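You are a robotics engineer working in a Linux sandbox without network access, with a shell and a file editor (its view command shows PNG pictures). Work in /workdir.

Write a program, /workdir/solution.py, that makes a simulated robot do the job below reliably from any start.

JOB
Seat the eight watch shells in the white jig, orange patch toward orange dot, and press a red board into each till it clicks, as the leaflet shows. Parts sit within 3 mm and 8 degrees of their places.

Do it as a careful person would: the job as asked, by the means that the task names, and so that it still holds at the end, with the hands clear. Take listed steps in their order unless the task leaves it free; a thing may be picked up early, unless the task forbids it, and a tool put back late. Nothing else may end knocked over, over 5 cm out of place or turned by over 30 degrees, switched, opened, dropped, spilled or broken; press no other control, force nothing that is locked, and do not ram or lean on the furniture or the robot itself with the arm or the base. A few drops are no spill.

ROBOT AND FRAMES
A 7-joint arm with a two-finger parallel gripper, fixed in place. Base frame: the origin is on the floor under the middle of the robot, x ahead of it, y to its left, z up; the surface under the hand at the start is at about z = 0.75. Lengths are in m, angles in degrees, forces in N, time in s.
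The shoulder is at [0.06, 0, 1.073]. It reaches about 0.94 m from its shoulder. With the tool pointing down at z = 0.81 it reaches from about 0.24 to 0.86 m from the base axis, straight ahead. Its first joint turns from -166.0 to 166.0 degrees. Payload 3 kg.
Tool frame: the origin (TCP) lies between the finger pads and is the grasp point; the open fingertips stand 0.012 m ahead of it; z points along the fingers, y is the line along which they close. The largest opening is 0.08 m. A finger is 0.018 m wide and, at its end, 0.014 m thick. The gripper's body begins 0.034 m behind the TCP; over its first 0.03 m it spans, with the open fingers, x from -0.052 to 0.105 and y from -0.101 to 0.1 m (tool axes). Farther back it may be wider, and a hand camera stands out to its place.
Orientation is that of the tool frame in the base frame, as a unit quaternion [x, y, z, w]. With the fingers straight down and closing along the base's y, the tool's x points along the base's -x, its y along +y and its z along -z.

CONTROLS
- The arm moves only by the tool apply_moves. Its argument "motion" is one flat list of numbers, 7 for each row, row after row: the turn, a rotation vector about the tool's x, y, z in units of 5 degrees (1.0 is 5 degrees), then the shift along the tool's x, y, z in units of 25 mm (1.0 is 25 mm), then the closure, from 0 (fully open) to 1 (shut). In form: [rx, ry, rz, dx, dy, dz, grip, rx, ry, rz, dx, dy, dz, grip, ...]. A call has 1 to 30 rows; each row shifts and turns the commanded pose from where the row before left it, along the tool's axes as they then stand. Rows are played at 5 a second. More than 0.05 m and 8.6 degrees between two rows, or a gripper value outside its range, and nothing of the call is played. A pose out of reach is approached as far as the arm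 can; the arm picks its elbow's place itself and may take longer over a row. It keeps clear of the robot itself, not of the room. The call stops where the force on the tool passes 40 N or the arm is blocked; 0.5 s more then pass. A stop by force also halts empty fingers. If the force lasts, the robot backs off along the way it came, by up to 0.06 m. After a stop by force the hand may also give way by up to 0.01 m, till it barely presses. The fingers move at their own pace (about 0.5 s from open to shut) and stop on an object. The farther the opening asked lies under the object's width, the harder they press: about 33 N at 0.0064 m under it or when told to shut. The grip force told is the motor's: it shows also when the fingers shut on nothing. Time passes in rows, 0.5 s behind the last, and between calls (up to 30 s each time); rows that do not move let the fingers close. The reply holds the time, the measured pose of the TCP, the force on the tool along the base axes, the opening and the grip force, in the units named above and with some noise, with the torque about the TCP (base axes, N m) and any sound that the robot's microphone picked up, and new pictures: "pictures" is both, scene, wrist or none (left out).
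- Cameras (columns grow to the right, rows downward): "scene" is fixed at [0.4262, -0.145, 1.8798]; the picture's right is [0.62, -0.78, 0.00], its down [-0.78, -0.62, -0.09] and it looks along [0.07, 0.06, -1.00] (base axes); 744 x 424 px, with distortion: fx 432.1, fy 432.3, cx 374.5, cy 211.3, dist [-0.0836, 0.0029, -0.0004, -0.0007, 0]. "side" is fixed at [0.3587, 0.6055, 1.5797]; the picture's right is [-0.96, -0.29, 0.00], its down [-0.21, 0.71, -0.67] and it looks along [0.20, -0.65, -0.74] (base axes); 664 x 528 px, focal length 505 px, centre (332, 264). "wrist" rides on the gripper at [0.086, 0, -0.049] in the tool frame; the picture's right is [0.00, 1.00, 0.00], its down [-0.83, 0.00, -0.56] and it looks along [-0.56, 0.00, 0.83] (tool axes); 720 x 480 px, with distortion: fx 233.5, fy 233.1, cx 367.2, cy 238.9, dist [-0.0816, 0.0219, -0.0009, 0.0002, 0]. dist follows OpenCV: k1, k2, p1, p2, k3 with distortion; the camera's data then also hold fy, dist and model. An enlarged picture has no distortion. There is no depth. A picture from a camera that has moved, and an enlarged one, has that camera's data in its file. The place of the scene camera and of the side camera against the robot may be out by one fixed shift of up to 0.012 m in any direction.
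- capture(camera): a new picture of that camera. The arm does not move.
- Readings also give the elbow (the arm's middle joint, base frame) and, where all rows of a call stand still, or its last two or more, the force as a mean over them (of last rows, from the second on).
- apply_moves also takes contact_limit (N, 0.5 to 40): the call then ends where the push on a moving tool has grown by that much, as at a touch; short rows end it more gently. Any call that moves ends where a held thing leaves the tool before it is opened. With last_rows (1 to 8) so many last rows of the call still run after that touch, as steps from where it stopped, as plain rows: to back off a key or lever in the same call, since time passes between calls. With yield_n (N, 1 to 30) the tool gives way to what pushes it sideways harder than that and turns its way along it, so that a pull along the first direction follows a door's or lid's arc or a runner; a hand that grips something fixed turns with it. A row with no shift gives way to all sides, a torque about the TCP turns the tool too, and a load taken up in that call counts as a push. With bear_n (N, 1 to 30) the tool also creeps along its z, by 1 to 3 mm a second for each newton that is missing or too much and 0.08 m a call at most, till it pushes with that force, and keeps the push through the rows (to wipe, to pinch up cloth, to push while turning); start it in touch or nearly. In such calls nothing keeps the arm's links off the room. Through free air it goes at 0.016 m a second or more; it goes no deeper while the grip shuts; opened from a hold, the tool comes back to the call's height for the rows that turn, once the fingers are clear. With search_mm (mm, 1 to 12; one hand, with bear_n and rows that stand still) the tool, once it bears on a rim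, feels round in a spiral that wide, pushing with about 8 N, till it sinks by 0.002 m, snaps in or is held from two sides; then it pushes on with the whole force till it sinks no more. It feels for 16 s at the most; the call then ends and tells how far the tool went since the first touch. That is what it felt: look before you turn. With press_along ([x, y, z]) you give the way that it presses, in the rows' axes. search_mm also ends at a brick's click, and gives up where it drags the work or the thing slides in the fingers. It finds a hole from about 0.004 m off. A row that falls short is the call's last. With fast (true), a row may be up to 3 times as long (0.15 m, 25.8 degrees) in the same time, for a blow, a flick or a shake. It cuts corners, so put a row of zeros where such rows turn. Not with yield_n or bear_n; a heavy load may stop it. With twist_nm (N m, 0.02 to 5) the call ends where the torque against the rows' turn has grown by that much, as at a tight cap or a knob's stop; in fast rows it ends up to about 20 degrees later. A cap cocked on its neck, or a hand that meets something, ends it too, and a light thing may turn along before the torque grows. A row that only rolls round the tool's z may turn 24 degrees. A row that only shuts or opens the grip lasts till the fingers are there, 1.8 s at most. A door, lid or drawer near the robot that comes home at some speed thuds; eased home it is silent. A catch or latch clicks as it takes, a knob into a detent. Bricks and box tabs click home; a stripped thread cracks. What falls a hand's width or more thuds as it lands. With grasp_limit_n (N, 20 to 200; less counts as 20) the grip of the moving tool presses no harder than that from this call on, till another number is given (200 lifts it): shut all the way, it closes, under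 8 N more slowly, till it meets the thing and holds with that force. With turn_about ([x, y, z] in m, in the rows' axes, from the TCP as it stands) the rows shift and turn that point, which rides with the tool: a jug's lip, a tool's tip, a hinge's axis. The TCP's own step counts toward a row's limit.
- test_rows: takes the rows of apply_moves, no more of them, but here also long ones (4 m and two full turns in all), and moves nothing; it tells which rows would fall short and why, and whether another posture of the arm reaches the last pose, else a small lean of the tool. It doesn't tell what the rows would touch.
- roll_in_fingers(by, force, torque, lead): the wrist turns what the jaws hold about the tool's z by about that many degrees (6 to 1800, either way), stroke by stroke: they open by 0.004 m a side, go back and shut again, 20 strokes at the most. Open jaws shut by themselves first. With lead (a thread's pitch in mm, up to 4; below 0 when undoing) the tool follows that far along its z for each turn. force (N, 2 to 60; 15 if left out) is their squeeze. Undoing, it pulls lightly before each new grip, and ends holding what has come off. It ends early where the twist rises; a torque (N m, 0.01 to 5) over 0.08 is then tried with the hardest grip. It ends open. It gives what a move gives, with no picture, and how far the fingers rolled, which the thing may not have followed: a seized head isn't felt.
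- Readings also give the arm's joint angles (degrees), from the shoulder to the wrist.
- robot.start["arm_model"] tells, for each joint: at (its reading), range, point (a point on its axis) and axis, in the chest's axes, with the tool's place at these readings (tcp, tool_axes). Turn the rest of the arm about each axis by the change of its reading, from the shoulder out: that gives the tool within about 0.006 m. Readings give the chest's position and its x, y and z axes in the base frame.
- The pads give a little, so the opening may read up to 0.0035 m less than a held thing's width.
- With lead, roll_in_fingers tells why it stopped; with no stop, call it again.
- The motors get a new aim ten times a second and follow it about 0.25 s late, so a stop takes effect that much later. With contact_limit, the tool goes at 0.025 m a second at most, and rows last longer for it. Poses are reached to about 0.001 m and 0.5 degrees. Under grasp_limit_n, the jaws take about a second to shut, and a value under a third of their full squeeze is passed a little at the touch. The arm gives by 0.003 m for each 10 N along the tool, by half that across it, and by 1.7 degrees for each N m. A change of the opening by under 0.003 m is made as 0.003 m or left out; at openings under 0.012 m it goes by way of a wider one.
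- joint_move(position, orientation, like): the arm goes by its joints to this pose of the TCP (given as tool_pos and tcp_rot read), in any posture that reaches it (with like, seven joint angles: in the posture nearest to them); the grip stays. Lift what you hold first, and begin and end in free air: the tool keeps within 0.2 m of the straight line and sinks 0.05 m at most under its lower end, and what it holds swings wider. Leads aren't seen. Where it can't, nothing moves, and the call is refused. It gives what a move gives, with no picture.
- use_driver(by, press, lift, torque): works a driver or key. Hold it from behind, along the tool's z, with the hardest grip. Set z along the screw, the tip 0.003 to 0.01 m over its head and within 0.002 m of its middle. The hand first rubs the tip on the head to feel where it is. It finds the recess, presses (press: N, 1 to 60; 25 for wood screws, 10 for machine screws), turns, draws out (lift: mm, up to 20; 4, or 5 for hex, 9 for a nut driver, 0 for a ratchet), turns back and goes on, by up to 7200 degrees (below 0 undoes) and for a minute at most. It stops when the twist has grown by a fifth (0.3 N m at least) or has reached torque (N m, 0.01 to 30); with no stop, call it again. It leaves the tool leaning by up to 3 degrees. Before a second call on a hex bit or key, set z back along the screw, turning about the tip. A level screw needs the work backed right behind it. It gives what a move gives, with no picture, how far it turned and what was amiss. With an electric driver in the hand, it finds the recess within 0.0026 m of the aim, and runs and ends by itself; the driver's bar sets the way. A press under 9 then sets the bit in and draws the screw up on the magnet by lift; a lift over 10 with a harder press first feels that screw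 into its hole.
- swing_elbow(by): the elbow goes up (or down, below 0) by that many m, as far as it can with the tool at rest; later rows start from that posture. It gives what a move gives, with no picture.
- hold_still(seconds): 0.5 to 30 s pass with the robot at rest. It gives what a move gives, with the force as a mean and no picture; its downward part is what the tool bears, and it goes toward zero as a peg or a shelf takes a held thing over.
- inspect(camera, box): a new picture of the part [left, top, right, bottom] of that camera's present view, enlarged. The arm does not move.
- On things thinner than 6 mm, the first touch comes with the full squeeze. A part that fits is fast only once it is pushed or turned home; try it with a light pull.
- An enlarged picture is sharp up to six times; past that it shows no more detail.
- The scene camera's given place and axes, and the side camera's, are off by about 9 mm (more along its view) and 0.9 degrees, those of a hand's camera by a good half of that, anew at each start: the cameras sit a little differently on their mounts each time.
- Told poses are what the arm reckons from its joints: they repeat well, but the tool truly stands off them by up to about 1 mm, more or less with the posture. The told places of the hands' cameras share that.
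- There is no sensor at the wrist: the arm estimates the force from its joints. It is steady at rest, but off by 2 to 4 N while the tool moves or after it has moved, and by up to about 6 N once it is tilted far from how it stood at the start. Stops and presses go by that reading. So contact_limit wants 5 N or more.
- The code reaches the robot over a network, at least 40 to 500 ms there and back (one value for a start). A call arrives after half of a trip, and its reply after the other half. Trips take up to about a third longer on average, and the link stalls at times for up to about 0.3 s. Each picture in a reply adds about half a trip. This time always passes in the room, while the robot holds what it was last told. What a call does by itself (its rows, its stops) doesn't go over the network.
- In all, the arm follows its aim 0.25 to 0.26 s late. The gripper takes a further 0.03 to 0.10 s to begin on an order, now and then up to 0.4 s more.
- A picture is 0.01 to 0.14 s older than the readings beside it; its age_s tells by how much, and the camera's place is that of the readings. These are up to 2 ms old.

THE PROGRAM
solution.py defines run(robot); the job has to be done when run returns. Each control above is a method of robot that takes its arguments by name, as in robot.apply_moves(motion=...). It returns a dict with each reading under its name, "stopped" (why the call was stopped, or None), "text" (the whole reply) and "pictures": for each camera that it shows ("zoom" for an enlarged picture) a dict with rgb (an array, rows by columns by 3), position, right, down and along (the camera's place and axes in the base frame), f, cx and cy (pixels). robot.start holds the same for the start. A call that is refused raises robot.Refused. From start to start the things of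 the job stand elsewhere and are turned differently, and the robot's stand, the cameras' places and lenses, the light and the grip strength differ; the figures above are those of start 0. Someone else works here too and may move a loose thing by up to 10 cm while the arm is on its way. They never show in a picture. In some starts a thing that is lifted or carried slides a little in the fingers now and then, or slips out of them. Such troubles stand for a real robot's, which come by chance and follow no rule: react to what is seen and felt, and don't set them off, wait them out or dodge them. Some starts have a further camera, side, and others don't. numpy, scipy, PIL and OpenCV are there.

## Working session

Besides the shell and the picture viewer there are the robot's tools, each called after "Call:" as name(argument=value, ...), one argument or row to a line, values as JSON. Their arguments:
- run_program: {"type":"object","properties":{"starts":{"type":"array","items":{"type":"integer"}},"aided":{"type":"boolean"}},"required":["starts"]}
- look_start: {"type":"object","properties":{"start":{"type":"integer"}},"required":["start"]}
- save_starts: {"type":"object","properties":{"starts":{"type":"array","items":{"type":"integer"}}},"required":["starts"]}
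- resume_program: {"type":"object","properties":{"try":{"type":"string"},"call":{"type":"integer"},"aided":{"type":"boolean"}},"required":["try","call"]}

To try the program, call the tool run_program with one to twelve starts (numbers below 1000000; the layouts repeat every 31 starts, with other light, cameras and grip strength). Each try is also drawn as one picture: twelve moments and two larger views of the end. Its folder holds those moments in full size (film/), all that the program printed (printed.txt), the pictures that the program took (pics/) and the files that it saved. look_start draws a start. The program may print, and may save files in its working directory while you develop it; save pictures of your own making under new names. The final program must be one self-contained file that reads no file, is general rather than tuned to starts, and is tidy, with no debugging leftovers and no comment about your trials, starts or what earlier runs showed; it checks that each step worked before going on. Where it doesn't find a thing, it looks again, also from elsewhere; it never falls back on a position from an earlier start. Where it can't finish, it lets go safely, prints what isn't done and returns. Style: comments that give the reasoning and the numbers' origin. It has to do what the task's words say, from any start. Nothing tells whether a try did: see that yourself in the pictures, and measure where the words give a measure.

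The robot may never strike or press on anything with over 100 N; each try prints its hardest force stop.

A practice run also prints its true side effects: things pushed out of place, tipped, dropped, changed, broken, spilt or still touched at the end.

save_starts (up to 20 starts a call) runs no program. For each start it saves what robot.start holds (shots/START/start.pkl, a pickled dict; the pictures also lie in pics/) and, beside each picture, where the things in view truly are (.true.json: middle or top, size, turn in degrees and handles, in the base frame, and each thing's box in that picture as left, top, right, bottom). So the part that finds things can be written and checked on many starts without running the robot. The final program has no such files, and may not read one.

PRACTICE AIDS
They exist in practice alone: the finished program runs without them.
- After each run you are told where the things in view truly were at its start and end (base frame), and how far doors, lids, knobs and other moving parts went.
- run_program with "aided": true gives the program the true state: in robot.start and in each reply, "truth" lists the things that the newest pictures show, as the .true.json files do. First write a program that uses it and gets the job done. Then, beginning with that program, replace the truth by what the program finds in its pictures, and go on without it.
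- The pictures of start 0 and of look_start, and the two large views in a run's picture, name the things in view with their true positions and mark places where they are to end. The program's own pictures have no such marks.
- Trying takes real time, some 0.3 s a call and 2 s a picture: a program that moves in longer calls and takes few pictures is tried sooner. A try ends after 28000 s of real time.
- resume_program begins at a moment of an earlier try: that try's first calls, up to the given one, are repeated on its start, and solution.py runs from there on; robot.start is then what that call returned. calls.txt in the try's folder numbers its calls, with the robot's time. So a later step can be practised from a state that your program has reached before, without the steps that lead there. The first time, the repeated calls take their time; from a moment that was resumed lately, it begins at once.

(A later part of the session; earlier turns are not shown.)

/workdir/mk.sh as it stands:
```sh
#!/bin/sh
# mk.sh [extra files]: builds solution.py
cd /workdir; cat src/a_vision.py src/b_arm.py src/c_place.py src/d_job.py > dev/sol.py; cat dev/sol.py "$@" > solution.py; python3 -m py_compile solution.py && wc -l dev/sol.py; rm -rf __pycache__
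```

```bash
cd /workdir && for d in runs/023_start136 runs/023_start198 runs/024_start74 runs/024_start136 runs/022_start167; do echo "== $d"; grep '^@@' $d/log.txt | cut -c1-170 ; done; grep -n "def work_loose" -A12 runs/024_start74/solution.py | tail -16
```

```text
== runs/023_start136
@@ grip 42.1
@@ 85 start [ 68.7 -14.9  -0.2] yaw -79.3 tilt 3.1 n [3.  0.9] motor [ 48.2 -23.9   4. ] F [ 1.  4. -1.] w 2.5 h [1. 7.] 
@@ 94 (36, 0, 0)(0, 0, -6) [ 69.  -15.   -0.4] yaw -81.6 tilt 3.2 n [3.2 0.5] motor [ 48.1 -23.1   3.8] F [28.  3.  0.] w 2.6 h [1. 7.] 
@@ 103 (36, 0, 0)(0, 0, -4) [ 69.5 -15.4  -0.4] yaw -80.3 tilt 3.3 n [3.2 0.9] motor [ 48.8 -24.    3.9] F [35. -1.  0.] w 2.9 h [0. 7.] 
@@ 112 (36, 0, 0)(0, 0, -5) [ 69.4 -16.2  -0.5] yaw -80.1 tilt 3.2 n [3.  1.1] motor [ 48.8 -24.8   3.8] F [36. -1.  0.] w 2.9 h [1. 8.] 
@@ 121 (36, 0, 0)(0, 0, -5) [ 69.4 -17.1  -0.2] yaw -80.1 tilt 3.3 n [3.  1.3] motor [ 48.7 -25.8   4.1] F [36. -0.  0.] w 2.9 h [1. 7.] 
@@ 130 (36, 0, 0)(0, 0, -5) [ 69.8 -17.8  -0.3] yaw -80.0 tilt 3.1 n [2.9 1.2] motor [ 49.1 -26.4   3.9] F [36. -0.  0.] w 2.9 h [1. 7.] 
@@ 139 (36, 0, 0)(0, 0, -5) [ 69.8 -18.7  -0.3] yaw -80.0 tilt 3.2 n [2.9 1.3] motor [ 49.2 -27.4   4. ] F [36. -0.  0.] w 2.9 h [0. 7.] 
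@@ 148 (36, 0, 0)(0, 0, -6) [ 69.9 -19.6  -0.4] yaw -80.2 tilt 3.3 n [3.  1.4] motor [ 49.3 -28.2   3.8] F [36.  1.  1.] w 3.0 h [1. 8.] 
@@ 157 (0, 0, 0)(0, 0, 0) [ 70.1 -20.3  -0.7] yaw -79.2 tilt 3.3 n [3.1 1.2] motor [ 49.6 -29.3   3.6] F [10.  1.  0.] w 2.5 h [0. 8.] 
== runs/023_start198
@@ grip 37.3
@@ 78 start [ 69.1 -14.8  -0. ] yaw -79.2 tilt 3.2 n [3.1 0.9] motor [ 48.6 -23.8   4.2] F [ 1.  5. -1.] w 2.5 h [0. 7.] 
@@ 86 (33, 0, -14)(0, 0, -8) [ 68.9 -15.1   0.1] yaw -82.6 tilt 3.5 n [3.5 0.1] motor [ 47.9 -22.8   4.4] F [ 26.   7. -13.] w 3.1 h [1. 7.] 
@@ 94 (33, 0, -14)(0, 0, -5) [ 69.2 -15.1  -0.2] yaw -82.6 tilt 3.4 n [3.4 0. ] motor [ 48.3 -22.9   4.1] F [ 32.   2. -13.] w 2.8 h [0. 7.] 
@@ 102 (33, 0, -14)(0, 0, -5) [ 69.1 -15.3   0. ] yaw -82.8 tilt 3.5 n [3.5 0.2] motor [ 48.1 -23.    4.4] F [ 31.  -1. -12.] w 2.8 h [1. 7.] 
@@ 111 (33, 0, -14)(0, 0, -5) [ 69.4 -15.2  -0.2] yaw -82.9 tilt 3.5 n [3.4 0. ] motor [ 48.4 -22.9   4.1] F [ 33.  -1. -15.] w 2.8 h [0. 7.] 
@@ 119 (33, 0, -14)(0, 0, -5) [ 69.2 -15.2  -0. ] yaw -83.1 tilt 3.4 n [3.4 0.2] motor [ 48.1 -22.9   4.3] F [ 34.   1. -16.] w 2.8 h [1. 7.] 
@@ 127 (33, 0, -14)(0, 0, -4) [ 69.3 -15.   -0.4] yaw -83.4 tilt 3.1 n [ 3.  -0.5] motor [ 48.2 -22.6   3.7] F [ 33.  -1. -13.] w 2.8 h [1. 8.] 
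@@ 135 (33, 0, -14)(0, 0, -4) [ 69.4 -15.2   0. ] yaw -83.5 tilt 3.1 n [ 3.  -0.6] motor [ 48.3 -22.7   4.1] F [ 33.  -0. -15.] w 2.8 h [1. 7.] 
@@ 144 (0, 0, 0)(0, 0, 0) [ 69.1 -15.2  -0.3] yaw -83.5 tilt 3.1 n [ 3.  -0.6] motor [ 48.  -22.7   3.7] F [10. -4. -0.] w 2.5 h [1. 8.] 
== runs/024_start74
@@ grip 31.1
@@ 97 start [ 68.9 -14.5  -0.1] yaw -79.2 tilt 3.7 n [3.5 1. ] motor [ 48.4 -23.5   4.3] F [ 0.  5. -4.] w 2.5 h [-1.  9.] 
@@ 106 (14, -27, 0)(0, 0, -1) [ 69.2 -15.   -0.6] yaw -80.4 tilt 3.2 n [3.  1.1] motor [ 48.6 -23.6   3.6] F [ 12. -22.   0.] w 2.5 h [-1. 10.] 
@@ 114 (14, -27, 0)(0, 0, 0) [ 69.6 -17.   -0.6] yaw -80.5 tilt 3.3 n [3.1 1.1] motor [ 49.  -25.5   3.7] F [ 14. -28.  -0.] w 2.5 h [-1. 10.] 
@@ 123 (14, -27, 0)(0, 0, 0) [ 69.6 -19.5  -0.1] yaw -80.4 tilt 3.6 n [3.2 1.5] motor [ 49.  -28.    4.3] F [ 15. -25.  -0.] w 2.5 h [-1.  9.] 
@@ 132 (14, -27, 0)(0, 0, 0) [ 70.1 -21.5  -1. ] yaw -79.9 tilt 3.5 n [3.2 1.3] motor [ 49.5 -30.2   3.3] F [ 12. -27.  -0.] w 2.5 h [-2. 10.] 
@@ 141 (14, -27, 0)(0, 0, -1) [ 70.1 -21.8  -1. ] yaw -79.2 tilt 3.6 n [3.3 1.4] motor [ 49.6 -30.7   3.4] F [ 14. -26.  -0.] w 2.5 h [-2. 10.] 
@@ 150 (14, -27, 0)(0, 0, -1) [ 69.9 -21.7  -0.9] yaw -79.2 tilt 3.3 n [2.9 1.5] motor [ 49.4 -30.6   3.4] F [ 14. -26.   0.] w 2.5 h [-2. 10.] 
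@@ 159 (14, -27, 0)(0, 0, -1) [ 69.8 -21.6  -0.8] yaw -79.3 tilt 3.5 n [3.  1.7] motor [ 49.3 -30.5   3.6] F [ 15. -27.   0.] w 2.5 h [-1. 10.] 
@@ 168 (14, -27, 0)(0, 0, -1) [ 69.9 -21.5  -1. ] yaw -79.4 tilt 3.4 n [3.  1.6] motor [ 49.3 -30.3   3.3] F [ 15. -27.   0.] w 2.5 h [-1. 10.] 
@@ 177 (14, -27, 0)(0, 0, -1) [ 69.7 -22.   -0.4] yaw -79.2 tilt 3.7 n [3.1 1.9] motor [ 49.2 -30.9   4.1] F [ 14. -25.  -1.] w 2.5 h [-1. 10.] 
@@ 186 (14, -27, 0)(0, 0, -1) [ 69.9 -22.   -0.8] yaw -79.1 tilt 3.6 n [3.1 1.8] motor [ 49.4 -30.9   3.6] F [ 13. -27.   0.] w 2.5 h [-1. 10.] 
@@ 195 (24, -12, 0)(0, 0, -7) [ 69.7 -22.   -0.4] yaw -79.9 tilt 3.6 n [3.  1.9] motor [ 49.1 -30.6   4. ] F [ 23. -13.  -2.] w 3.4 h [-0. 10.] 
@@ 204 (24, -12, 0)(0, 0, -7) [ 69.7 -21.9  -0.4] yaw -79.8 tilt 3.9 n [3.4 1.9] motor [ 49.1 -30.6   4.2] F [ 24. -12.  -0.] w 3.6 h [-0. 10.] 
@@ 213 (24, -12, 0)(0, 0, -7) [ 69.6 -22.   -0.2] yaw -79.7 tilt 3.7 n [3.3 1.7] motor [ 49.1 -30.7   4.3] F [ 10. -14.  -2.] w 2.8 h [ 9. 15.] 
== runs/024_start136
@@ grip 41.9
@@ 83 start [ 68.7 -14.6  -0.2] yaw -79.2 tilt 3.2 n [3.1 0.7] motor [ 48.2 -23.6   4. ] F [-1.  4. -3.] w 2.5 h [1. 7.] 
@@ 92 (18, -30, 0)(0, 0, -5) [ 69.3 -15.3  -0.4] yaw -82.9 tilt 2.8 n [ 2.8 -0.3] motor [ 48.3 -23.    3.6] F [ 13. -25.   0.] w 2.3 h [1. 7.] 
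@@ 101 (18, -30, 0)(0, 0, -4) [ 69.  -16.7  -0.3] yaw -85.7 tilt 3.0 n [ 2.9 -0.6] motor [ 47.7 -23.4   3.7] F [ 18. -28.  -2.] w 2.5 h [1. 7.] 
@@ 110 (18, -30, 0)(0, 0, -1) [ 69.1 -18.2  -0.3] yaw -86.2 tilt 2.9 n [ 2.8 -0.5] motor [ 47.7 -24.7   3.7] F [ 18. -30.  -1.] w 2.5 h [1. 8.] 
@@ 119 (18, -30, 0)(0, 0, 0) [ 69.7 -19.7  -0.3] yaw -85.7 tilt 2.9 n [ 2.9 -0.3] motor [ 48.3 -26.4   3.7] F [ 18. -29.   1.] w 2.5 h [0. 8.] 
@@ 128 (18, -30, 0)(0, 0, -1) [ 69.7 -21.3  -0.8] yaw -85.9 tilt 2.8 n [ 2.8 -0.2] motor [ 48.2 -27.8   3.2] F [ 18. -29.   0.] w 2.5 h [0. 8.] 
@@ 136 (18, -30, 0)(0, 0, -1) [ 70.  -22.8  -1. ] yaw -86.1 tilt 2.8 n [ 2.8 -0.1] motor [ 48.5 -29.3   3.1] F [ 17. -31.   1.] w 2.5 h [0. 8.] UNSEEN
@@ 145 (18, -30, 0)(0, 0, 0) [ 69.8 -24.5  -0.7] yaw -85.3 tilt 2.9 n [ 2.9 -0.1] motor [ 48.5 -31.3   3.3] F [ 18. -28.   0.] w 2.5 h [0. 8.] UNSEEN
@@ 154 (18, -30, 0)(0, 0, -1) [ 69.8 -26.8  -0.9] yaw -85.4 tilt 2.9 n [2.9 0.2] motor [ 48.5 -33.5   3.2] F [ 18. -27.  -2.] w 2.5 h [0. 8.] UNSEEN
@@ 163 (18, -30, 0)(0, 0, -1) [ 69.8 -29.1  -0.9] yaw -85.5 tilt 3.0 n [3.  0.4] motor [ 48.4 -35.7   3.2] F [ 17. -27.  -2.] w 2.5 h [0. 8.] UNSEEN
@@ 173 (18, -30, 0)(0, 0, -1) [ 69.6 -29.8  -0.5] yaw -85.3 tilt 3.1 n [3.1 0.1] motor [ 48.2 -36.6   3.6] F [ 11. -21.   0.] w 2.5 h [0. 8.] UNSEEN
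@@ 182 (28, -12, 0)(0, 0, -6) [ 70.7 -31.1  -0.7] yaw -88.5 tilt 3.4 n [ 3.4 -0.1] motor [ 49.  -36.7   3.6] F [ 29. -12.   1.] w 2.6 h [0. 8.] UNSEEN
@@ 191 (28, -12, 0)(0, 0, -3) [ 70.1 -32.7  -0.7] yaw -86.6 tilt 3.5 n [3.4 0.3] motor [ 48.6 -38.9   3.7] F [ 29. -12.   0.] w 2.7 h [0. 8.] 
@@ 200 (28, -12, 0)(0, 0, -5) [ 69.7 -33.7  -0.6] yaw -86.9 tilt 2.9 n [2.9 0.4] motor [ 48.2 -39.9   3.5] F [ 28. -11.  -1.] w 2.7 h [1. 8.] 
@@ 208 (28, -12, 0)(0, 0, -5) [ 69.5 -35.2  -0.6] yaw -87.0 tilt 2.9 n [2.9 0.4] motor [ 48.  -41.4   3.6] F [ 28. -12.   1.] w 2.7 h [1. 8.] 
@@ 218 (0, 0, 0)(0, 0, 0) [ 69.2 -36.1  -0.1] yaw -85.5 tilt 3.1 n [3.  0.4] motor [ 47.8 -42.7   4.1] F [ 5. -1. -0.] w 2.5 h [1. 8.] 
== runs/022_start167
@@ grip 27.7
@@ 88 start [ 69.3 -14.6  -0.3] yaw -79.4 tilt 3.1 n [3.  0.8] motor [ 48.8 -23.5   3.9] F [-0.  3. -1.] w 2.7 h [0. 7.] 
@@ 96 (0, -26, 0)(0, 0, -6) [ 69.4 -15.6  -0.3] yaw -84.6 tilt 3.1 n [ 3.  -0.6] motor [ 48.1 -22.7   3.7] F [  2. -26.   1.] w 2.7 h [1. 8.] 
@@ 104 (0, -26, 0)(0, 0, -6) [ 69.5 -17.4  -0.4] yaw -90.9 tilt 3.0 n [ 2.8 -0.8] motor [ 47.6 -22.2   3.7] F [  2. -29.   2.] w 2.7 h [0. 8.] 
@@ 112 (0, -26, 0)(0, 0, 0) [ 69.  -19.   -0.2] yaw -92.1 tilt 3.2 n [ 3.1 -0.8] motor [ 47.  -23.2   3.9] F [ -0. -27.  -0.] w 2.8 h [1. 8.] 
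@@ 120 (0, -26, 0)(0, 0, 1) [ 69.1 -20.   -0.2] yaw -92.5 tilt 3.0 n [ 2.9 -0.6] motor [ 47.1 -24.    3.9] F [  0. -25.  -1.] w 2.8 h [1. 8.] 
@@ 128 (0, -26, 0)(0, 0, 1) [ 69.3 -21.3  -0.4] yaw -92.6 tilt 3.0 n [ 2.9 -0.5] motor [ 47.3 -25.3   3.7] F [  1. -25.   1.] w 2.8 h [0. 8.] 
@@ 137 (16, 0, 20)(0, 0, 0) [ 69.5 -21.6  -0.6] yaw -92.2 tilt 2.8 n [ 2.8 -0.2] motor [ 47.5 -25.7   3.5] F [11. -6. 14.] w 2.7 h [0. 8.] 
@@ 145 (18, 14, 20)(-4, 0, 0) [ 69.5 -20.9  -0.7] yaw -90.7 tilt 2.9 n [2.9 0. ] motor [ 47.7 -25.7   3.5] F [10. 14. 14.] w 2.4 h [ 6. 13.] 
1186-                return
1187-            if apart(held @ handle, self.load.pose @ handle)[0] > 6 * MM or tipped > 20:
--
1484:def work_loose(self):
1485-    arm = self.arm; R = self.jig[:3, :3]
1486-    def where(tag):
1487-        ok = self.check_load(); L = inv(self.jig) @ arm.tool @ self.load.pose
1488-        print('@@', '%.0f' % arm.reading['time_s'], tag, _p(L), 'n', (L[:2,2]*57).round(1), 'motor', (carry(L, [(0.005,-0.022,0.003)])[0]*1000).round(1), 'F', (-np.array(arm.reading['ft_force']) @ R).round(0), 'w %.1f' % (arm.opening*1000), 'h', ((self.load.pose @ shift(*BOARD.grip_at))[[0,2],3]*1000).round(0), '' if ok else 'UNSEEN')
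1489-        if wedged(L) < -MM: raise StopIteration
1490-        return L
1491-    arm.open(0, force=200); print('@@ grip', arm.reading['gripper_force'])
1492-    S = [where('start')]; held = self.load.pose
1493-    def go(f, lead0=(0,0,0), n=1, yaw=None):
1494-        for _ in range(n):
1495-            lead = lead0 if yaw is None else (*lead0[:2], int(np.clip(yaw - heading(S[0][:3,0]), -abs(lead0[2]), abs(lead0[2]))))
1496-            turned = R @ Rotation.from_rotvec(lead, degrees=True).as_matrix() @ (S[0] @ inv(held))[:3,:3]
```

```bash
cd /workdir && ./mk.sh && grep -c "practice-only" solution.py; rm -rf src_042; cp -r src src_042; md5sum solution.py; df -h /workdir | tail -1
```

```text
1582 dev/sol.py
0
c68dbe830002c8267a1a56659736c786  solution.py
/dev/vda        252G  1.9G   80G   3% /
```

Call:
run_program(
  starts=[400,401,402,403,404,405,406,407,408,409,410,411],
)

```text
start 400: the program ran to its end; ended at 902 s after 595 calls; force stops 0; side effects: none; picture: runs/043_start400/film.png
truly, at the start (base frame, m): bare watch shell middle [0.466, -0.407, 0.759], turned -176.0 degrees; bare watch shell middle [0.392, -0.402, 0.759], turned 177.0 degrees; bare watch shell middle [0.462, -0.463, 0.759], turned -14.0 degrees; bare watch shell middle [0.389, -0.458, 0.759], turned 174.0 degrees; bare watch shell middle [0.459, -0.519, 0.759], turned 166.0 degrees; bare watch shell middle [0.385, -0.514, 0.759], turned 0.0 degrees; bare watch shell middle [0.456, -0.575, 0.759], turned 175.0 degrees; bare watch shell middle [0.382, -0.57, 0.759], turned -174.0 degrees; red watch board middle [-0.284, -0.722, 0.761], turned 135.0 degrees; red watch board middle [-0.009, -0.411, 0.761], turned -28.0 degrees; red watch board middle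 [0.124, -0.656, 0.761], turned -131.0 degrees; red watch board middle [-0.243, -0.585, 0.773], turned 18.0 degrees; red watch board middle [0.088, -0.467, 0.769], turned 82.0 degrees; red watch board middle [-0.38, -0.526, 0.761], turned -85.0 degrees; red watch board middle [-0.258, -0.404, 0.762], turned -174.0 degrees; red watch board middle [0.024, -0.708, 0.761], turned 113.0 degrees
truly, at the end (base frame, m): bare watch shell middle [0.209, -0.524, 0.771], turned 180.0 degrees; bare watch shell middle [-0.002, -0.526, 0.771], turned 180.0 degrees; bare watch shell middle [-0.002, -0.595, 0.771], turned -180.0 degrees; bare watch shell middle [0.068, -0.526, 0.771], turned -180.0 degrees; bare watch shell middle [0.138, -0.596, 0.771], turned 180.0 degrees; bare watch shell middle [0.068, -0.596, 0.771], turned -180.0 degrees; bare watch shell middle [0.138, -0.526, 0.771], turned -180.0 degrees; bare watch shell middle [0.209, -0.595, 0.771], turned 180.0 degrees; red watch board middle [0.131, -0.518, 0.781], turned -180.0 degrees; red watch board middle [0.201, -0.517, 0.781], turned 179.0 degrees; red watch board middle [0.06, -0.518, 0.781], turned 180.0 degrees; red watch board middle [-0.01, -0.518, 0.781], turned 180.0 degrees; red watch board middle [0.06, -0.588, 0.781], turned -180.0 degrees; red watch board middle [0.201, -0.587, 0.781], turned 180.0 degrees; red watch board middle [0.131, -0.588, 0.781], turned 179.0 degrees; red watch board middle [-0.009, -0.588, 0.781], turned 180.0 degrees
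Trouble: stopped in row 3: the held thing left the tool; the commanded pose is now the measured one.
All eight shells are seated, and each board has clicked home.

start 401: the program ran to its end; ended at 1106 s after 653 calls; force stops 0; side effects: none; picture: runs/043_start401/film.png
truly, at the start (base frame, m): bare watch shell middle [0.605, 0.459, 0.759], turned -85.0 degrees; bare watch shell middle [0.602, 0.385, 0.759], turned -92.0 degrees; bare watch shell middle [0.661, 0.457, 0.759], turned 77.0 degrees; bare watch shell middle [0.658, 0.383, 0.759], turned -95.0 degrees; bare watch shell middle [0.717, 0.454, 0.759], turned -103.0 degrees; bare watch shell middle [0.714, 0.38, 0.759], turned 91.0 degrees; bare watch shell middle [0.773, 0.452, 0.759], turned -94.0 degrees; bare watch shell middle [0.77, 0.378, 0.759], turned -83.0 degrees; red watch board middle [0.479, -0.417, 0.761], turned 112.0 degrees; red watch board middle [0.754, -0.115, 0.761], turned -147.0 degrees; red watch board middle [0.639, -0.128, 0.761], turned 68.0 degrees; red watch board middle [0.825, -0.25, 0.761], turned 159.0 degrees; red watch board middle [0.709, -0.016, 0.761], turned 83.0 degrees; red watch board middle [0.615, -0.392, 0.765], turned 11.0 degrees; red watch board middle [0.455, -0.228, 0.761], turned 138.0 degrees; red watch board middle [0.825, -0.357, 0.761], turned 147.0 degrees
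truly, at the end (base frame, m): bare watch shell middle [0.575, 0.158, 0.771], turned -90.0 degrees; bare watch shell middle [0.645, 0.088, 0.771], turned -90.0 degrees; bare watch shell middle [0.645, -0.053, 0.771], turned -90.0 degrees; bare watch shell middle [0.646, 0.159, 0.771], turned -90.0 degrees; bare watch shell middle [0.575, 0.088, 0.771], turned -91.0 degrees; bare watch shell middle [0.645, 0.017, 0.771], turned -90.0 degrees; bare watch shell middle [0.574, -0.051, 0.771], turned -90.0 degrees; bare watch shell middle [0.576, 0.017, 0.771], turned -90.0 degrees; red watch board middle [0.568, 0.081, 0.781], turned -90.0 degrees; red watch board middle [0.637, 0.01, 0.781], turned -90.0 degrees; red watch board middle [0.567, -0.059, 0.781], turned -90.0 degrees; red watch board middle [0.637, 0.081, 0.781], turned -90.0 degrees; red watch board middle [0.638, -0.06, 0.781], turned -90.0 degrees; red watch board middle [0.638, 0.151, 0.781], turned -90.0 degrees; red watch board middle [0.568, 0.01, 0.781], turned -90.0 degrees; red watch board middle [0.567, 0.151, 0.781], turned -90.0 degrees
Trouble: the fingers didn't get hold of the shell.
Trouble: no loose shell is to be seen.
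All eight shells are seated, and each board has clicked home.

start 402: the program ran to its end; ended at 957 s after 578 calls; force stops 0; side effects: none; picture: runs/043_start402/film.png
truly, at the start (base frame, m): bare watch shell middle [0.456, 0.691, 0.759], turned -89.0 degrees; bare watch shell middle [0.447, 0.617, 0.759], turned -96.0 degrees; bare watch shell middle [0.512, 0.684, 0.759], turned 72.0 degrees; bare watch shell middle [0.503, 0.611, 0.759], turned -99.0 degrees; bare watch shell middle [0.567, 0.678, 0.759], turned -108.0 degrees; bare watch shell middle [0.558, 0.604, 0.759], turned 87.0 degrees; bare watch shell middle [0.623, 0.671, 0.759], turned -98.0 degrees; bare watch shell middle [0.614, 0.598, 0.759], turned -87.0 degrees; red watch board middle [0.771, 0.279, 0.761], turned 83.0 degrees; red watch board middle [0.461, 0.17, 0.761], turned -11.0 degrees; red watch board middle [0.441, 0.093, 0.761], turned -67.0 degrees; red watch board middle [0.694, -0.065, 0.769], turned 56.0 degrees; red watch board middle [0.667, 0.193, 0.771], turned -158.0 degrees; red watch board middle [0.528, -0.043, 0.77], turned -146.0 degrees; red watch board middle [0.556, 0.175, 0.761], turned 131.0 degrees; red watch board middle [0.825, -0.059, 0.761], turned -151.0 degrees
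truly, at the end (base frame, m): bare watch shell middle [0.645, 0.318, 0.771], turned -90.0 degrees; bare watch shell middle [0.645, 0.388, 0.771], turned -90.0 degrees; bare watch shell middle [0.576, 0.459, 0.771], turned -90.0 degrees; bare watch shell middle [0.645, 0.458, 0.771], turned -90.0 degrees; bare watch shell middle [0.575, 0.388, 0.771], turned -90.0 degrees; bare watch shell middle [0.645, 0.248, 0.771], turned -90.0 degrees; bare watch shell middle [0.576, 0.247, 0.771], turned -90.0 degrees; bare watch shell middle [0.575, 0.318, 0.771], turned -90.0 degrees; red watch board middle [0.568, 0.451, 0.781], turned -90.0 degrees; red watch board middle [0.637, 0.451, 0.781], turned -90.0 degrees; red watch board middle [0.637, 0.311, 0.781], turned -90.0 degrees; red watch board middle [0.567, 0.311, 0.781], turned -91.0 degrees; red watch board middle [0.637, 0.38, 0.781], turned -90.0 degrees; red watch board middle [0.568, 0.24, 0.781], turned -90.0 degrees; red watch board middle [0.568, 0.381, 0.781], turned -90.0 degrees; red watch board middle [0.638, 0.241, 0.781], turned -90.0 degrees
All eight shells are seated, and each board has clicked home.

start 403: the program ran to its end; ended at 1205 s after 628 calls; force stops 0; side effects: none; picture: runs/043_start403/film.png
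truly, at the start (base frame, m): bare watch shell middle [0.496, 0.304, 0.759], turned -56.0 degrees; bare watch shell middle [0.529, 0.237, 0.759], turned -63.0 degrees; bare watch shell middle [0.546, 0.329, 0.759], turned 106.0 degrees; bare watch shell middle [0.579, 0.263, 0.759], turned -66.0 degrees; bare watch shell middle [0.596, 0.354, 0.759], turned -74.0 degrees; bare watch shell middle [0.629, 0.288, 0.759], turned 120.0 degrees; bare watch shell middle [0.646, 0.379, 0.759], turned -65.0 degrees; bare watch shell middle [0.679, 0.313, 0.759], turned -54.0 degrees; red watch board middle [0.505, -0.211, 0.765], turned -50.0 degrees; red watch board middle [0.659, -0.528, 0.761], turned 76.0 degrees; red watch board middle [0.708, -0.456, 0.766], turned -17.0 degrees; red watch board middle [0.58, -0.423, 0.771], turned 114.0 degrees; red watch board middle [0.639, -0.185, 0.775], turned 157.0 degrees; red watch board middle [0.552, -0.523, 0.761], turned 18.0 degrees; red watch board middle [0.739, -0.09, 0.761], turned 39.0 degrees; red watch board middle [0.746, -0.268, 0.763], turned 145.0 degrees
truly, at the end (base frame, m): bare watch shell middle [0.575, -0.012, 0.771], turned -90.0 degrees; bare watch shell middle [0.646, -0.082, 0.771], turned -90.0 degrees; bare watch shell middle [0.575, 0.058, 0.771], turned -90.0 degrees; bare watch shell middle [0.645, -0.012, 0.771], turned -90.0 degrees; bare watch shell middle [0.645, 0.057, 0.771], turned -90.0 degrees; bare watch shell middle [0.646, -0.152, 0.771], turned -90.0 degrees; bare watch shell middle [0.574, -0.152, 0.771], turned -90.0 degrees; bare watch shell middle [0.576, -0.082, 0.771], turned -90.0 degrees; red watch board middle [0.568, -0.02, 0.781], turned -90.0 degrees; red watch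 board middle [0.567, 0.051, 0.781], turned -91.0 degrees; red watch board middle [0.568, -0.089, 0.781], turned -89.0 degrees; red watch board middle [0.567, -0.159, 0.781], turned -90.0 degrees; red watch board middle [0.638, 0.05, 0.781], turned -90.0 degrees; red watch board middle [0.637, -0.019, 0.781], turned -90.0 degrees; red watch board middle [0.638, -0.09, 0.781], turned -90.0 degrees; red watch board middle [0.638, -0.159, 0.781], turned -90.0 degrees
Trouble: stopped in row 13: the held thing left the tool; the commanded pose is now the measured one.
All eight shells are seated, and each board has clicked home.

start 404: the program ran to its end; ended at 842 s after 529 calls; force stops 0; side effects: none; picture: runs/043_start404/film.png
truly, at the start (base frame, m): bare watch shell middle [0.542, 0.483, 0.759], turned -106.0 degrees; bare watch shell middle [0.512, 0.415, 0.759], turned -113.0 degrees; bare watch shell middle [0.593, 0.46, 0.759], turned 56.0 degrees; bare watch shell middle [0.563, 0.392, 0.759], turned -116.0 degrees; bare watch shell middle [0.644, 0.438, 0.759], turned -125.0 degrees; bare watch shell middle [0.614, 0.37, 0.759], turned 70.0 degrees; bare watch shell middle [0.695, 0.415, 0.759], turned -115.0 degrees; bare watch shell middle [0.666, 0.347, 0.759], turned -104.0 degrees; red watch board middle [0.472, -0.222, 0.761], turned 15.0 degrees; red watch board middle [0.84, -0.28, 0.761], turned 73.0 degrees; red watch board middle [0.484, -0.009, 0.761], turned -16.0 degrees; red watch board middle [0.636, -0.15, 0.762], turned 78.0 degrees; red watch board middle [0.75, -0.065, 0.761], turned 47.0 degrees; red watch board middle [0.506, -0.103, 0.766], turned -162.0 degrees; red watch board middle [0.743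, -0.387, 0.762], turned -15.0 degrees; red watch board middle [0.529, -0.344, 0.77], turned -132.0 degrees
truly, at the end (base frame, m): bare watch shell middle [0.576, -0.052, 0.771], turned -90.0 degrees; bare watch shell middle [0.646, 0.018, 0.771], turned -90.0 degrees; bare watch shell middle [0.574, 0.018, 0.771], turned -90.0 degrees; bare watch shell middle [0.645, 0.088, 0.771], turned -90.0 degrees; bare watch shell middle [0.646, 0.158, 0.771], turned -90.0 degrees; bare watch shell middle [0.575, 0.088, 0.771], turned -89.0 degrees; bare watch shell middle [0.575, 0.158, 0.771], turned -90.0 degrees; bare watch shell middle [0.645, -0.051, 0.771], turned -90.0 degrees; red watch board middle [0.638, 0.151, 0.781], turned -90.0 degrees; red watch board middle [0.568, -0.059, 0.781], turned -90.0 degrees; red watch board middle [0.567, 0.15, 0.781], turned -90.0 degrees; red watch board middle [0.638, 0.011, 0.781], turned -90.0 degrees; red watch board middle [0.637, 0.08, 0.781], turned -90.0 degrees; red watch board middle [0.568, 0.081, 0.781], turned -90.0 degrees; red watch board middle [0.567, 0.01, 0.781], turned -90.0 degrees; red watch board middle [0.637, -0.059, 0.781], turned -90.0 degrees
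All eight shells are seated, and each board has clicked home.

start 405: the program ran to its end; ended at 1268 s after 673 calls; force stops 0; side effects: none; picture: runs/043_start405/film.png
truly, at the start (base frame, m): bare watch shell middle [0.492, 0.37, 0.759], turned -68.0 degrees; bare watch shell middle [0.511, 0.299, 0.759], turned -75.0 degrees; bare watch shell middle [0.546, 0.384, 0.759], turned 94.0 degrees; bare watch shell middle [0.566, 0.313, 0.759], turned -77.0 degrees; bare watch shell middle [0.601, 0.399, 0.759], turned -86.0 degrees; bare watch shell middle [0.62, 0.328, 0.759], turned 109.0 degrees; bare watch shell middle [0.655, 0.413, 0.759], turned -77.0 degrees; bare watch shell middle [0.674, 0.342, 0.759], turned -65.0 degrees; red watch board middle [0.807, -0.421, 0.761], turned 76.0 degrees; red watch board middle [0.529, -0.073, 0.761], turned -155.0 degrees; red watch board middle [0.643, -0.136, 0.762], turned -37.0 degrees; red watch board middle [0.728, -0.165, 0.763], turned -32.0 degrees; red watch board middle [0.558, 0.033, 0.767], turned 30.0 degrees; red watch board middle [0.52, -0.235, 0.761], turned 53.0 degrees; red watch board middle [0.697, -0.328, 0.765], turned -21.0 degrees; red watch board middle [0.676, -0.008, 0.773], turned 157.0 degrees
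truly, at the end (base frame, m): bare watch shell middle [0.626, 0.157, 0.771], turned -90.0 degrees; bare watch shell middle [0.626, 0.018, 0.771], turned -90.0 degrees; bare watch shell middle [0.695, 0.019, 0.771], turned -90.0 degrees; bare watch shell middle [0.626, 0.088, 0.771], turned -90.0 degrees; bare watch shell middle [0.696, 0.088, 0.771], turned -90.0 degrees; bare watch shell middle [0.695, 0.158, 0.771], turned -90.0 degrees; bare watch shell middle [0.625, -0.052, 0.771], turned -90.0 degrees; bare watch shell middle [0.695, -0.051, 0.771], turned -90.0 degrees; red watch board middle [0.618, 0.08, 0.781], turned -90.0 degrees; red watch board middle [0.687, 0.011, 0.781], turned -91.0 degrees; red watch board middle [0.688, 0.151, 0.781], turned -90.0 degrees; red watch board middle [0.617, -0.059, 0.781], turned -90.0 degrees; red watch board middle [0.618, 0.15, 0.781], turned -90.0 degrees; red watch board middle [0.688, -0.059, 0.781], turned -90.0 degrees; red watch board middle [0.618, 0.01, 0.781], turned -90.0 degrees; red watch board middle [0.688, 0.081, 0.781], turned -90.0 degrees
All eight shells are seated, and each board has clicked home.

start 406: the program ran to its end; ended at 1289 s after 649 calls; force stops 0; side effects: none; picture: runs/043_start406/film.png
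truly, at the start (base frame, m): bare watch shell middle [0.206, 0.678, 0.759], turned -28.0 degrees; bare watch shell middle [0.266, 0.635, 0.759], turned -35.0 degrees; bare watch shell middle [0.238, 0.724, 0.759], turned 133.0 degrees; bare watch shell middle [0.298, 0.68, 0.759], turned -38.0 degrees; bare watch shell middle [0.271, 0.769, 0.759], turned -47.0 degrees; bare watch shell middle [0.331, 0.726, 0.759], turned 148.0 degrees; bare watch shell middle [0.304, 0.814, 0.759], turned -37.0 degrees; bare watch shell middle [0.364, 0.771, 0.759], turned -26.0 degrees; red watch board middle [0.604, 0.549, 0.761], turned 104.0 degrees; red watch board middle [0.714, 0.053, 0.762], turned -97.0 degrees; red watch board middle [0.91, 0.215, 0.773], turned -101.0 degrees; red watch board middle [0.626, 0.473, 0.774], turned 145.0 degrees; red watch board middle [0.593, 0.276, 0.761], turned -166.0 degrees; red watch board middle [0.665, 0.115, 0.762], turned 127.0 degrees; red watch board middle [0.629, 0.361, 0.773], turned -179.0 degrees; red watch board middle [0.794, 0.298, 0.765], turned 13.0 degrees
truly, at the end (base frame, m): bare watch shell middle [0.486, 0.568, 0.771], turned -45.0 degrees; bare watch shell middle [0.436, 0.519, 0.771], turned -45.0 degrees; bare watch shell middle [0.535, 0.518, 0.771], turned -45.0 degrees; bare watch shell middle [0.634, 0.419, 0.771], turned -45.0 degrees; bare watch shell middle [0.486, 0.47, 0.771], turned -45.0 degrees; bare watch shell middle [0.585, 0.469, 0.771], turned -45.0 degrees; bare watch shell middle [0.584, 0.37, 0.771], turned -45.0 degrees; bare watch shell middle [0.534, 0.419, 0.771], turned -45.0 degrees; red watch board middle [0.436, 0.508, 0.781], turned -45.0 degrees; red watch board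 middle [0.535, 0.507, 0.781], turned -45.0 degrees; red watch board middle [0.534, 0.409, 0.781], turned -45.0 degrees; red watch board middle [0.585, 0.458, 0.781], turned -45.0 degrees; red watch board middle [0.634, 0.409, 0.781], turned -46.0 degrees; red watch board middle [0.486, 0.459, 0.781], turned -45.0 degrees; red watch board middle [0.486, 0.557, 0.781], turned -45.0 degrees; red watch board middle [0.584, 0.359, 0.781], turned -45.0 degrees
All eight shells are seated, and each board has clicked home.

start 407: the program ran to its end; ended at 976 s after 601 calls; force stops 0; side effects: none; picture: runs/043_start407/film.png
truly, at the start (base frame, m): bare watch shell middle [0.449, 0.336, 0.759], turned -70.0 degrees; bare watch shell middle [0.465, 0.264, 0.759], turned -77.0 degrees; bare watch shell middle [0.504, 0.348, 0.759], turned 92.0 degrees; bare watch shell middle [0.52, 0.276, 0.759], turned -80.0 degrees; bare watch shell middle [0.559, 0.36, 0.759], turned -88.0 degrees; bare watch shell middle [0.575, 0.288, 0.759], turned 106.0 degrees; bare watch shell middle [0.613, 0.373, 0.759], turned -79.0 degrees; bare watch shell middle [0.629, 0.3, 0.759], turned -68.0 degrees; red watch board middle [0.422, -0.235, 0.762], turned -67.0 degrees; red watch board middle [0.451, -0.448, 0.765], turned 81.0 degrees; red watch board middle [0.41, -0.314, 0.767], turned -132.0 degrees; red watch board middle [0.533, -0.069, 0.773], turned -54.0 degrees; red watch board middle [0.581, -0.468, 0.761], turned -12.0 degrees; red watch board middle [0.529, -0.335, 0.767], turned 19.0 degrees; red watch board middle [0.719, -0.079, 0.761], turned -38.0 degrees; red watch board middle [0.632, -0.191, 0.761], turned 95.0 degrees
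truly, at the end (base frame, m): bare watch shell middle [0.575, 0.038, 0.771], turned -90.0 degrees; bare watch shell middle [0.575, -0.103, 0.771], turned -90.0 degrees; bare watch shell middle [0.645, 0.038, 0.771], turned -90.0 degrees; bare watch shell middle [0.575, 0.108, 0.771], turned -90.0 degrees; bare watch shell middle [0.645, 0.108, 0.771], turned -90.0 degrees; bare watch shell middle [0.646, -0.102, 0.771], turned -90.0 degrees; bare watch shell middle [0.576, -0.032, 0.771], turned -90.0 degrees; bare watch shell middle [0.645, -0.032, 0.771], turned -90.0 degrees; red watch board middle [0.637, 0.031, 0.781], turned -90.0 degrees; red watch board middle [0.567, 0.101, 0.781], turned -91.0 degrees; red watch board middle [0.638, -0.109, 0.781], turned -90.0 degrees; red watch board middle [0.638, -0.04, 0.781], turned -90.0 degrees; red watch board middle [0.637, 0.101, 0.781], turned -90.0 degrees; red watch board middle [0.568, -0.039, 0.781], turned -90.0 degrees; red watch board middle [0.568, -0.11, 0.781], turned -90.0 degrees; red watch board middle [0.567, 0.031, 0.781], turned -91.0 degrees
Trouble: the hand touched something on its way to the board.
All eight shells are seated, and each board has clicked home.

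start 408: the program ran to its end; ended at 1108 s after 679 calls; force stops 0; side effects: none; picture: runs/043_start408/film.png
truly, at the start (base frame, m): bare watch shell middle [0.643, 0.394, 0.759], turned -84.0 degrees; bare watch shell middle [0.641, 0.32, 0.759], turned -91.0 degrees; bare watch shell middle [0.699, 0.393, 0.759], turned 78.0 degrees; bare watch shell middle [0.697, 0.319, 0.759], turned -94.0 degrees; bare watch shell middle [0.755, 0.391, 0.759], turned -103.0 degrees; bare watch shell middle [0.753, 0.317, 0.759], turned 92.0 degrees; bare watch shell middle [0.811, 0.389, 0.759], turned -93.0 degrees; bare watch shell middle [0.809, 0.315, 0.759], turned -82.0 degrees; red watch board middle [0.611, -0.168, 0.767], turned -105.0 degrees; red watch board middle [0.528, -0.423, 0.762], turned -136.0 degrees; red watch board middle [0.502, 0.004, 0.761], turned 112.0 degrees; red watch board middle [0.66, -0.466, 0.763], turned -87.0 degrees; red watch board middle [0.674, -0.324, 0.767], turned 130.0 degrees; red watch board middle [0.702, -0.103, 0.765], turned 57.0 degrees; red watch board middle [0.84, -0.438, 0.761], turned 158.0 degrees; red watch board middle [0.746, -0.235, 0.762], turned 108.0 degrees
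truly, at the end (base frame, m): bare watch shell middle [0.575, 0.108, 0.771], turned -90.0 degrees; bare watch shell middle [0.645, 0.038, 0.771], turned -90.0 degrees; bare watch shell middle [0.645, -0.102, 0.771], turned -90.0 degrees; bare watch shell middle [0.646, 0.108, 0.771], turned -90.0 degrees; bare watch shell middle [0.576, 0.038, 0.771], turned -90.0 degrees; bare watch shell middle [0.644, -0.033, 0.771], turned -90.0 degrees; bare watch shell middle [0.576, -0.102, 0.771], turned -90.0 degrees; bare watch shell middle [0.575, -0.032, 0.771], turned -90.0 degrees; red watch board middle [0.638, 0.031, 0.781], turned -90.0 degrees; red watch board middle [0.637, -0.04, 0.781], turned -91.0 degrees; red watch board middle [0.567, 0.1, 0.781], turned -90.0 degrees; red watch board middle [0.567, -0.04, 0.781], turned -90.0 degrees; red watch board middle [0.637, -0.11, 0.781], turned -90.0 degrees; red watch board middle [0.638, 0.101, 0.781], turned -90.0 degrees; red watch board middle [0.568, -0.11, 0.781], turned -90.0 degrees; red watch board middle [0.568, 0.03, 0.781], turned -90.0 degrees
Trouble: the fingers didn't get hold of the shell.
All eight shells are seated, and each board has clicked home.

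start 409: the program ran to its end; ended at 1086 s after 595 calls; force stops 0; side effects: none; picture: runs/043_start409/film.png
truly, at the start (base frame, m): bare watch shell middle [0.469, 0.48, 0.759], turned -98.0 degrees; bare watch shell middle [0.449, 0.409, 0.759], turned -105.0 degrees; bare watch shell middle [0.523, 0.465, 0.759], turned 64.0 degrees; bare watch shell middle [0.503, 0.393, 0.759], turned -108.0 degrees; bare watch shell middle [0.577, 0.45, 0.759], turned -117.0 degrees; bare watch shell middle [0.557, 0.378, 0.759], turned 78.0 degrees; bare watch shell middle [0.631, 0.434, 0.759], turned -107.0 degrees; bare watch shell middle [0.611, 0.363, 0.759], turned -96.0 degrees; red watch board middle [0.476, -0.093, 0.761], turned 173.0 degrees; red watch board middle [0.58, -0.42, 0.761], turned 79.0 degrees; red watch board middle [0.678, -0.274, 0.768], turned -129.0 degrees; red watch board middle [0.686, -0.373, 0.762], turned 143.0 degrees; red watch board middle [0.721, -0.024, 0.761], turned -158.0 degrees; red watch board middle [0.557, -0.133, 0.762], turned 63.0 degrees; red watch board middle [0.772, -0.419, 0.761], turned -90.0 degrees; red watch board middle [0.632, -0.094, 0.772], turned -120.0 degrees
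truly, at the end (base frame, m): bare watch shell middle [0.576, -0.052, 0.771], turned -90.0 degrees; bare watch shell middle [0.575, 0.088, 0.771], turned -90.0 degrees; bare watch shell middle [0.575, 0.018, 0.771], turned -90.0 degrees; bare watch shell middle [0.645, 0.087, 0.771], turned -90.0 degrees; bare watch shell middle [0.645, 0.157, 0.771], turned -90.0 degrees; bare watch shell middle [0.645, -0.052, 0.771], turned -90.0 degrees; bare watch shell middle [0.575, 0.158, 0.771], turned -90.0 degrees; bare watch shell middle [0.645, 0.018, 0.771], turned -90.0 degrees; red watch board middle [0.637, -0.06, 0.781], turned -91.0 degrees; red watch board middle [0.567, 0.15, 0.781], turned -90.0 degrees; red watch board middle [0.638, 0.08, 0.781], turned -90.0 degrees; red watch board middle [0.637, 0.01, 0.781], turned -90.0 degrees; red watch board middle [0.568, 0.08, 0.781], turned -90.0 degrees; red watch board middle [0.568, -0.06, 0.781], turned -90.0 degrees; red watch board middle [0.567, 0.011, 0.781], turned -90.0 degrees; red watch board middle [0.638, 0.15, 0.781], turned -90.0 degrees
All eight shells are seated, and each board has clicked home.

start 410: the program ran to its end; ended at 845 s after 533 calls; force stops 0; side effects: none; picture: runs/043_start410/film.png
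truly, at the start (base frame, m): bare watch shell middle [0.484, 0.579, 0.759], turned -97.0 degrees; bare watch shell middle [0.465, 0.507, 0.759], turned -104.0 degrees; bare watch shell middle [0.538, 0.564, 0.759], turned 65.0 degrees; bare watch shell middle [0.519, 0.493, 0.759], turned -107.0 degrees; bare watch shell middle [0.592, 0.55, 0.759], turned -116.0 degrees; bare watch shell middle [0.574, 0.479, 0.759], turned 79.0 degrees; bare watch shell middle [0.647, 0.536, 0.759], turned -106.0 degrees; bare watch shell middle [0.628, 0.464, 0.759], turned -95.0 degrees; red watch board middle [0.492, -0.028, 0.761], turned -43.0 degrees; red watch board middle [0.822, -0.214, 0.761], turned 91.0 degrees; red watch board middle [0.827, -0.125, 0.761], turned -100.0 degrees; red watch board middle [0.759, 0.07, 0.761], turned 68.0 degrees; red watch board middle [0.514, -0.221, 0.768], turned -39.0 degrees; red watch board middle [0.742, -0.079, 0.762], turned -109.0 degrees; red watch board middle [0.718, 0.176, 0.761], turned 61.0 degrees; red watch board middle [0.635, -0.119, 0.765], turned -173.0 degrees
truly, at the end (base frame, m): bare watch shell middle [0.576, 0.259, 0.771], turned -90.0 degrees; bare watch shell middle [0.576, 0.189, 0.771], turned -90.0 degrees; bare watch shell middle [0.575, 0.118, 0.771], turned -90.0 degrees; bare watch shell middle [0.645, 0.189, 0.771], turned -90.0 degrees; bare watch shell middle [0.645, 0.258, 0.771], turned -90.0 degrees; bare watch shell middle [0.646, 0.047, 0.771], turned -90.0 degrees; bare watch shell middle [0.575, 0.048, 0.771], turned -90.0 degrees; bare watch shell middle [0.646, 0.119, 0.771], turned -90.0 degrees; red watch board middle [0.637, 0.181, 0.781], turned -90.0 degrees; red watch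 board middle [0.568, 0.251, 0.781], turned -90.0 degrees; red watch board middle [0.567, 0.041, 0.781], turned -90.0 degrees; red watch board middle [0.568, 0.181, 0.781], turned -88.0 degrees; red watch board middle [0.638, 0.25, 0.781], turned -90.0 degrees; red watch board middle [0.638, 0.111, 0.781], turned -90.0 degrees; red watch board middle [0.638, 0.04, 0.781], turned -90.0 degrees; red watch board middle [0.568, 0.11, 0.781], turned -90.0 degrees
All eight shells are seated, and each board has clicked home.

start 411: the program ran to its end; ended at 1085 s after 601 calls; force stops 0; side effects: none; picture: runs/043_start411/film.png
truly, at the start (base frame, m): bare watch shell middle [0.55, 0.358, 0.759], turned -81.0 degrees; bare watch shell middle [0.553, 0.284, 0.759], turned -88.0 degrees; bare watch shell middle [0.606, 0.36, 0.759], turned 81.0 degrees; bare watch shell middle [0.609, 0.286, 0.759], turned -90.0 degrees; bare watch shell middle [0.662, 0.362, 0.759], turned -99.0 degrees; bare watch shell middle [0.665, 0.288, 0.759], turned 96.0 degrees; bare watch shell middle [0.718, 0.364, 0.759], turned -89.0 degrees; bare watch shell middle [0.721, 0.29, 0.759], turned -78.0 degrees; red watch board middle [0.693, -0.094, 0.772], turned 7.0 degrees; red watch board middle [0.727, -0.163, 0.761], turned -106.0 degrees; red watch board middle [0.636, -0.02, 0.774], turned -4.0 degrees; red watch board middle [0.639, -0.25, 0.773], turned 154.0 degrees; red watch board middle [0.698, -0.406, 0.762], turned 105.0 degrees; red watch board middle [0.893, -0.271, 0.761], turned 153.0 degrees; red watch board middle [0.543, -0.135, 0.761], turned 38.0 degrees; red watch board middle [0.781, -0.035, 0.761], turned -91.0 degrees
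truly, at the end (base frame, m): bare watch shell middle [0.626, -0.052, 0.771], turned -90.0 degrees; bare watch shell middle [0.625, 0.158, 0.771], turned -90.0 degrees; bare watch shell middle [0.626, 0.018, 0.771], turned -90.0 degrees; bare watch shell middle [0.696, -0.052, 0.771], turned -90.0 degrees; bare watch shell middle [0.695, 0.088, 0.771], turned -90.0 degrees; bare watch shell middle [0.626, 0.089, 0.771], turned -90.0 degrees; bare watch shell middle [0.696, 0.018, 0.771], turned -90.0 degrees; bare watch shell middle [0.696, 0.159, 0.771], turned -90.0 degrees; red watch board middle [0.688, 0.151, 0.781], turned -90.0 degrees; red watch board middle [0.688, 0.081, 0.781], turned -90.0 degrees; red watch board middle [0.688, -0.06, 0.781], turned -90.0 degrees; red watch board middle [0.618, 0.081, 0.781], turned -90.0 degrees; red watch board middle [0.618, 0.011, 0.781], turned -90.0 degrees; red watch board middle [0.618, -0.06, 0.781], turned -90.0 degrees; red watch board middle [0.617, 0.151, 0.781], turned -90.0 degrees; red watch board middle [0.688, 0.011, 0.781], turned -90.0 degrees
All eight shells are seated, and each board has clicked home.
```

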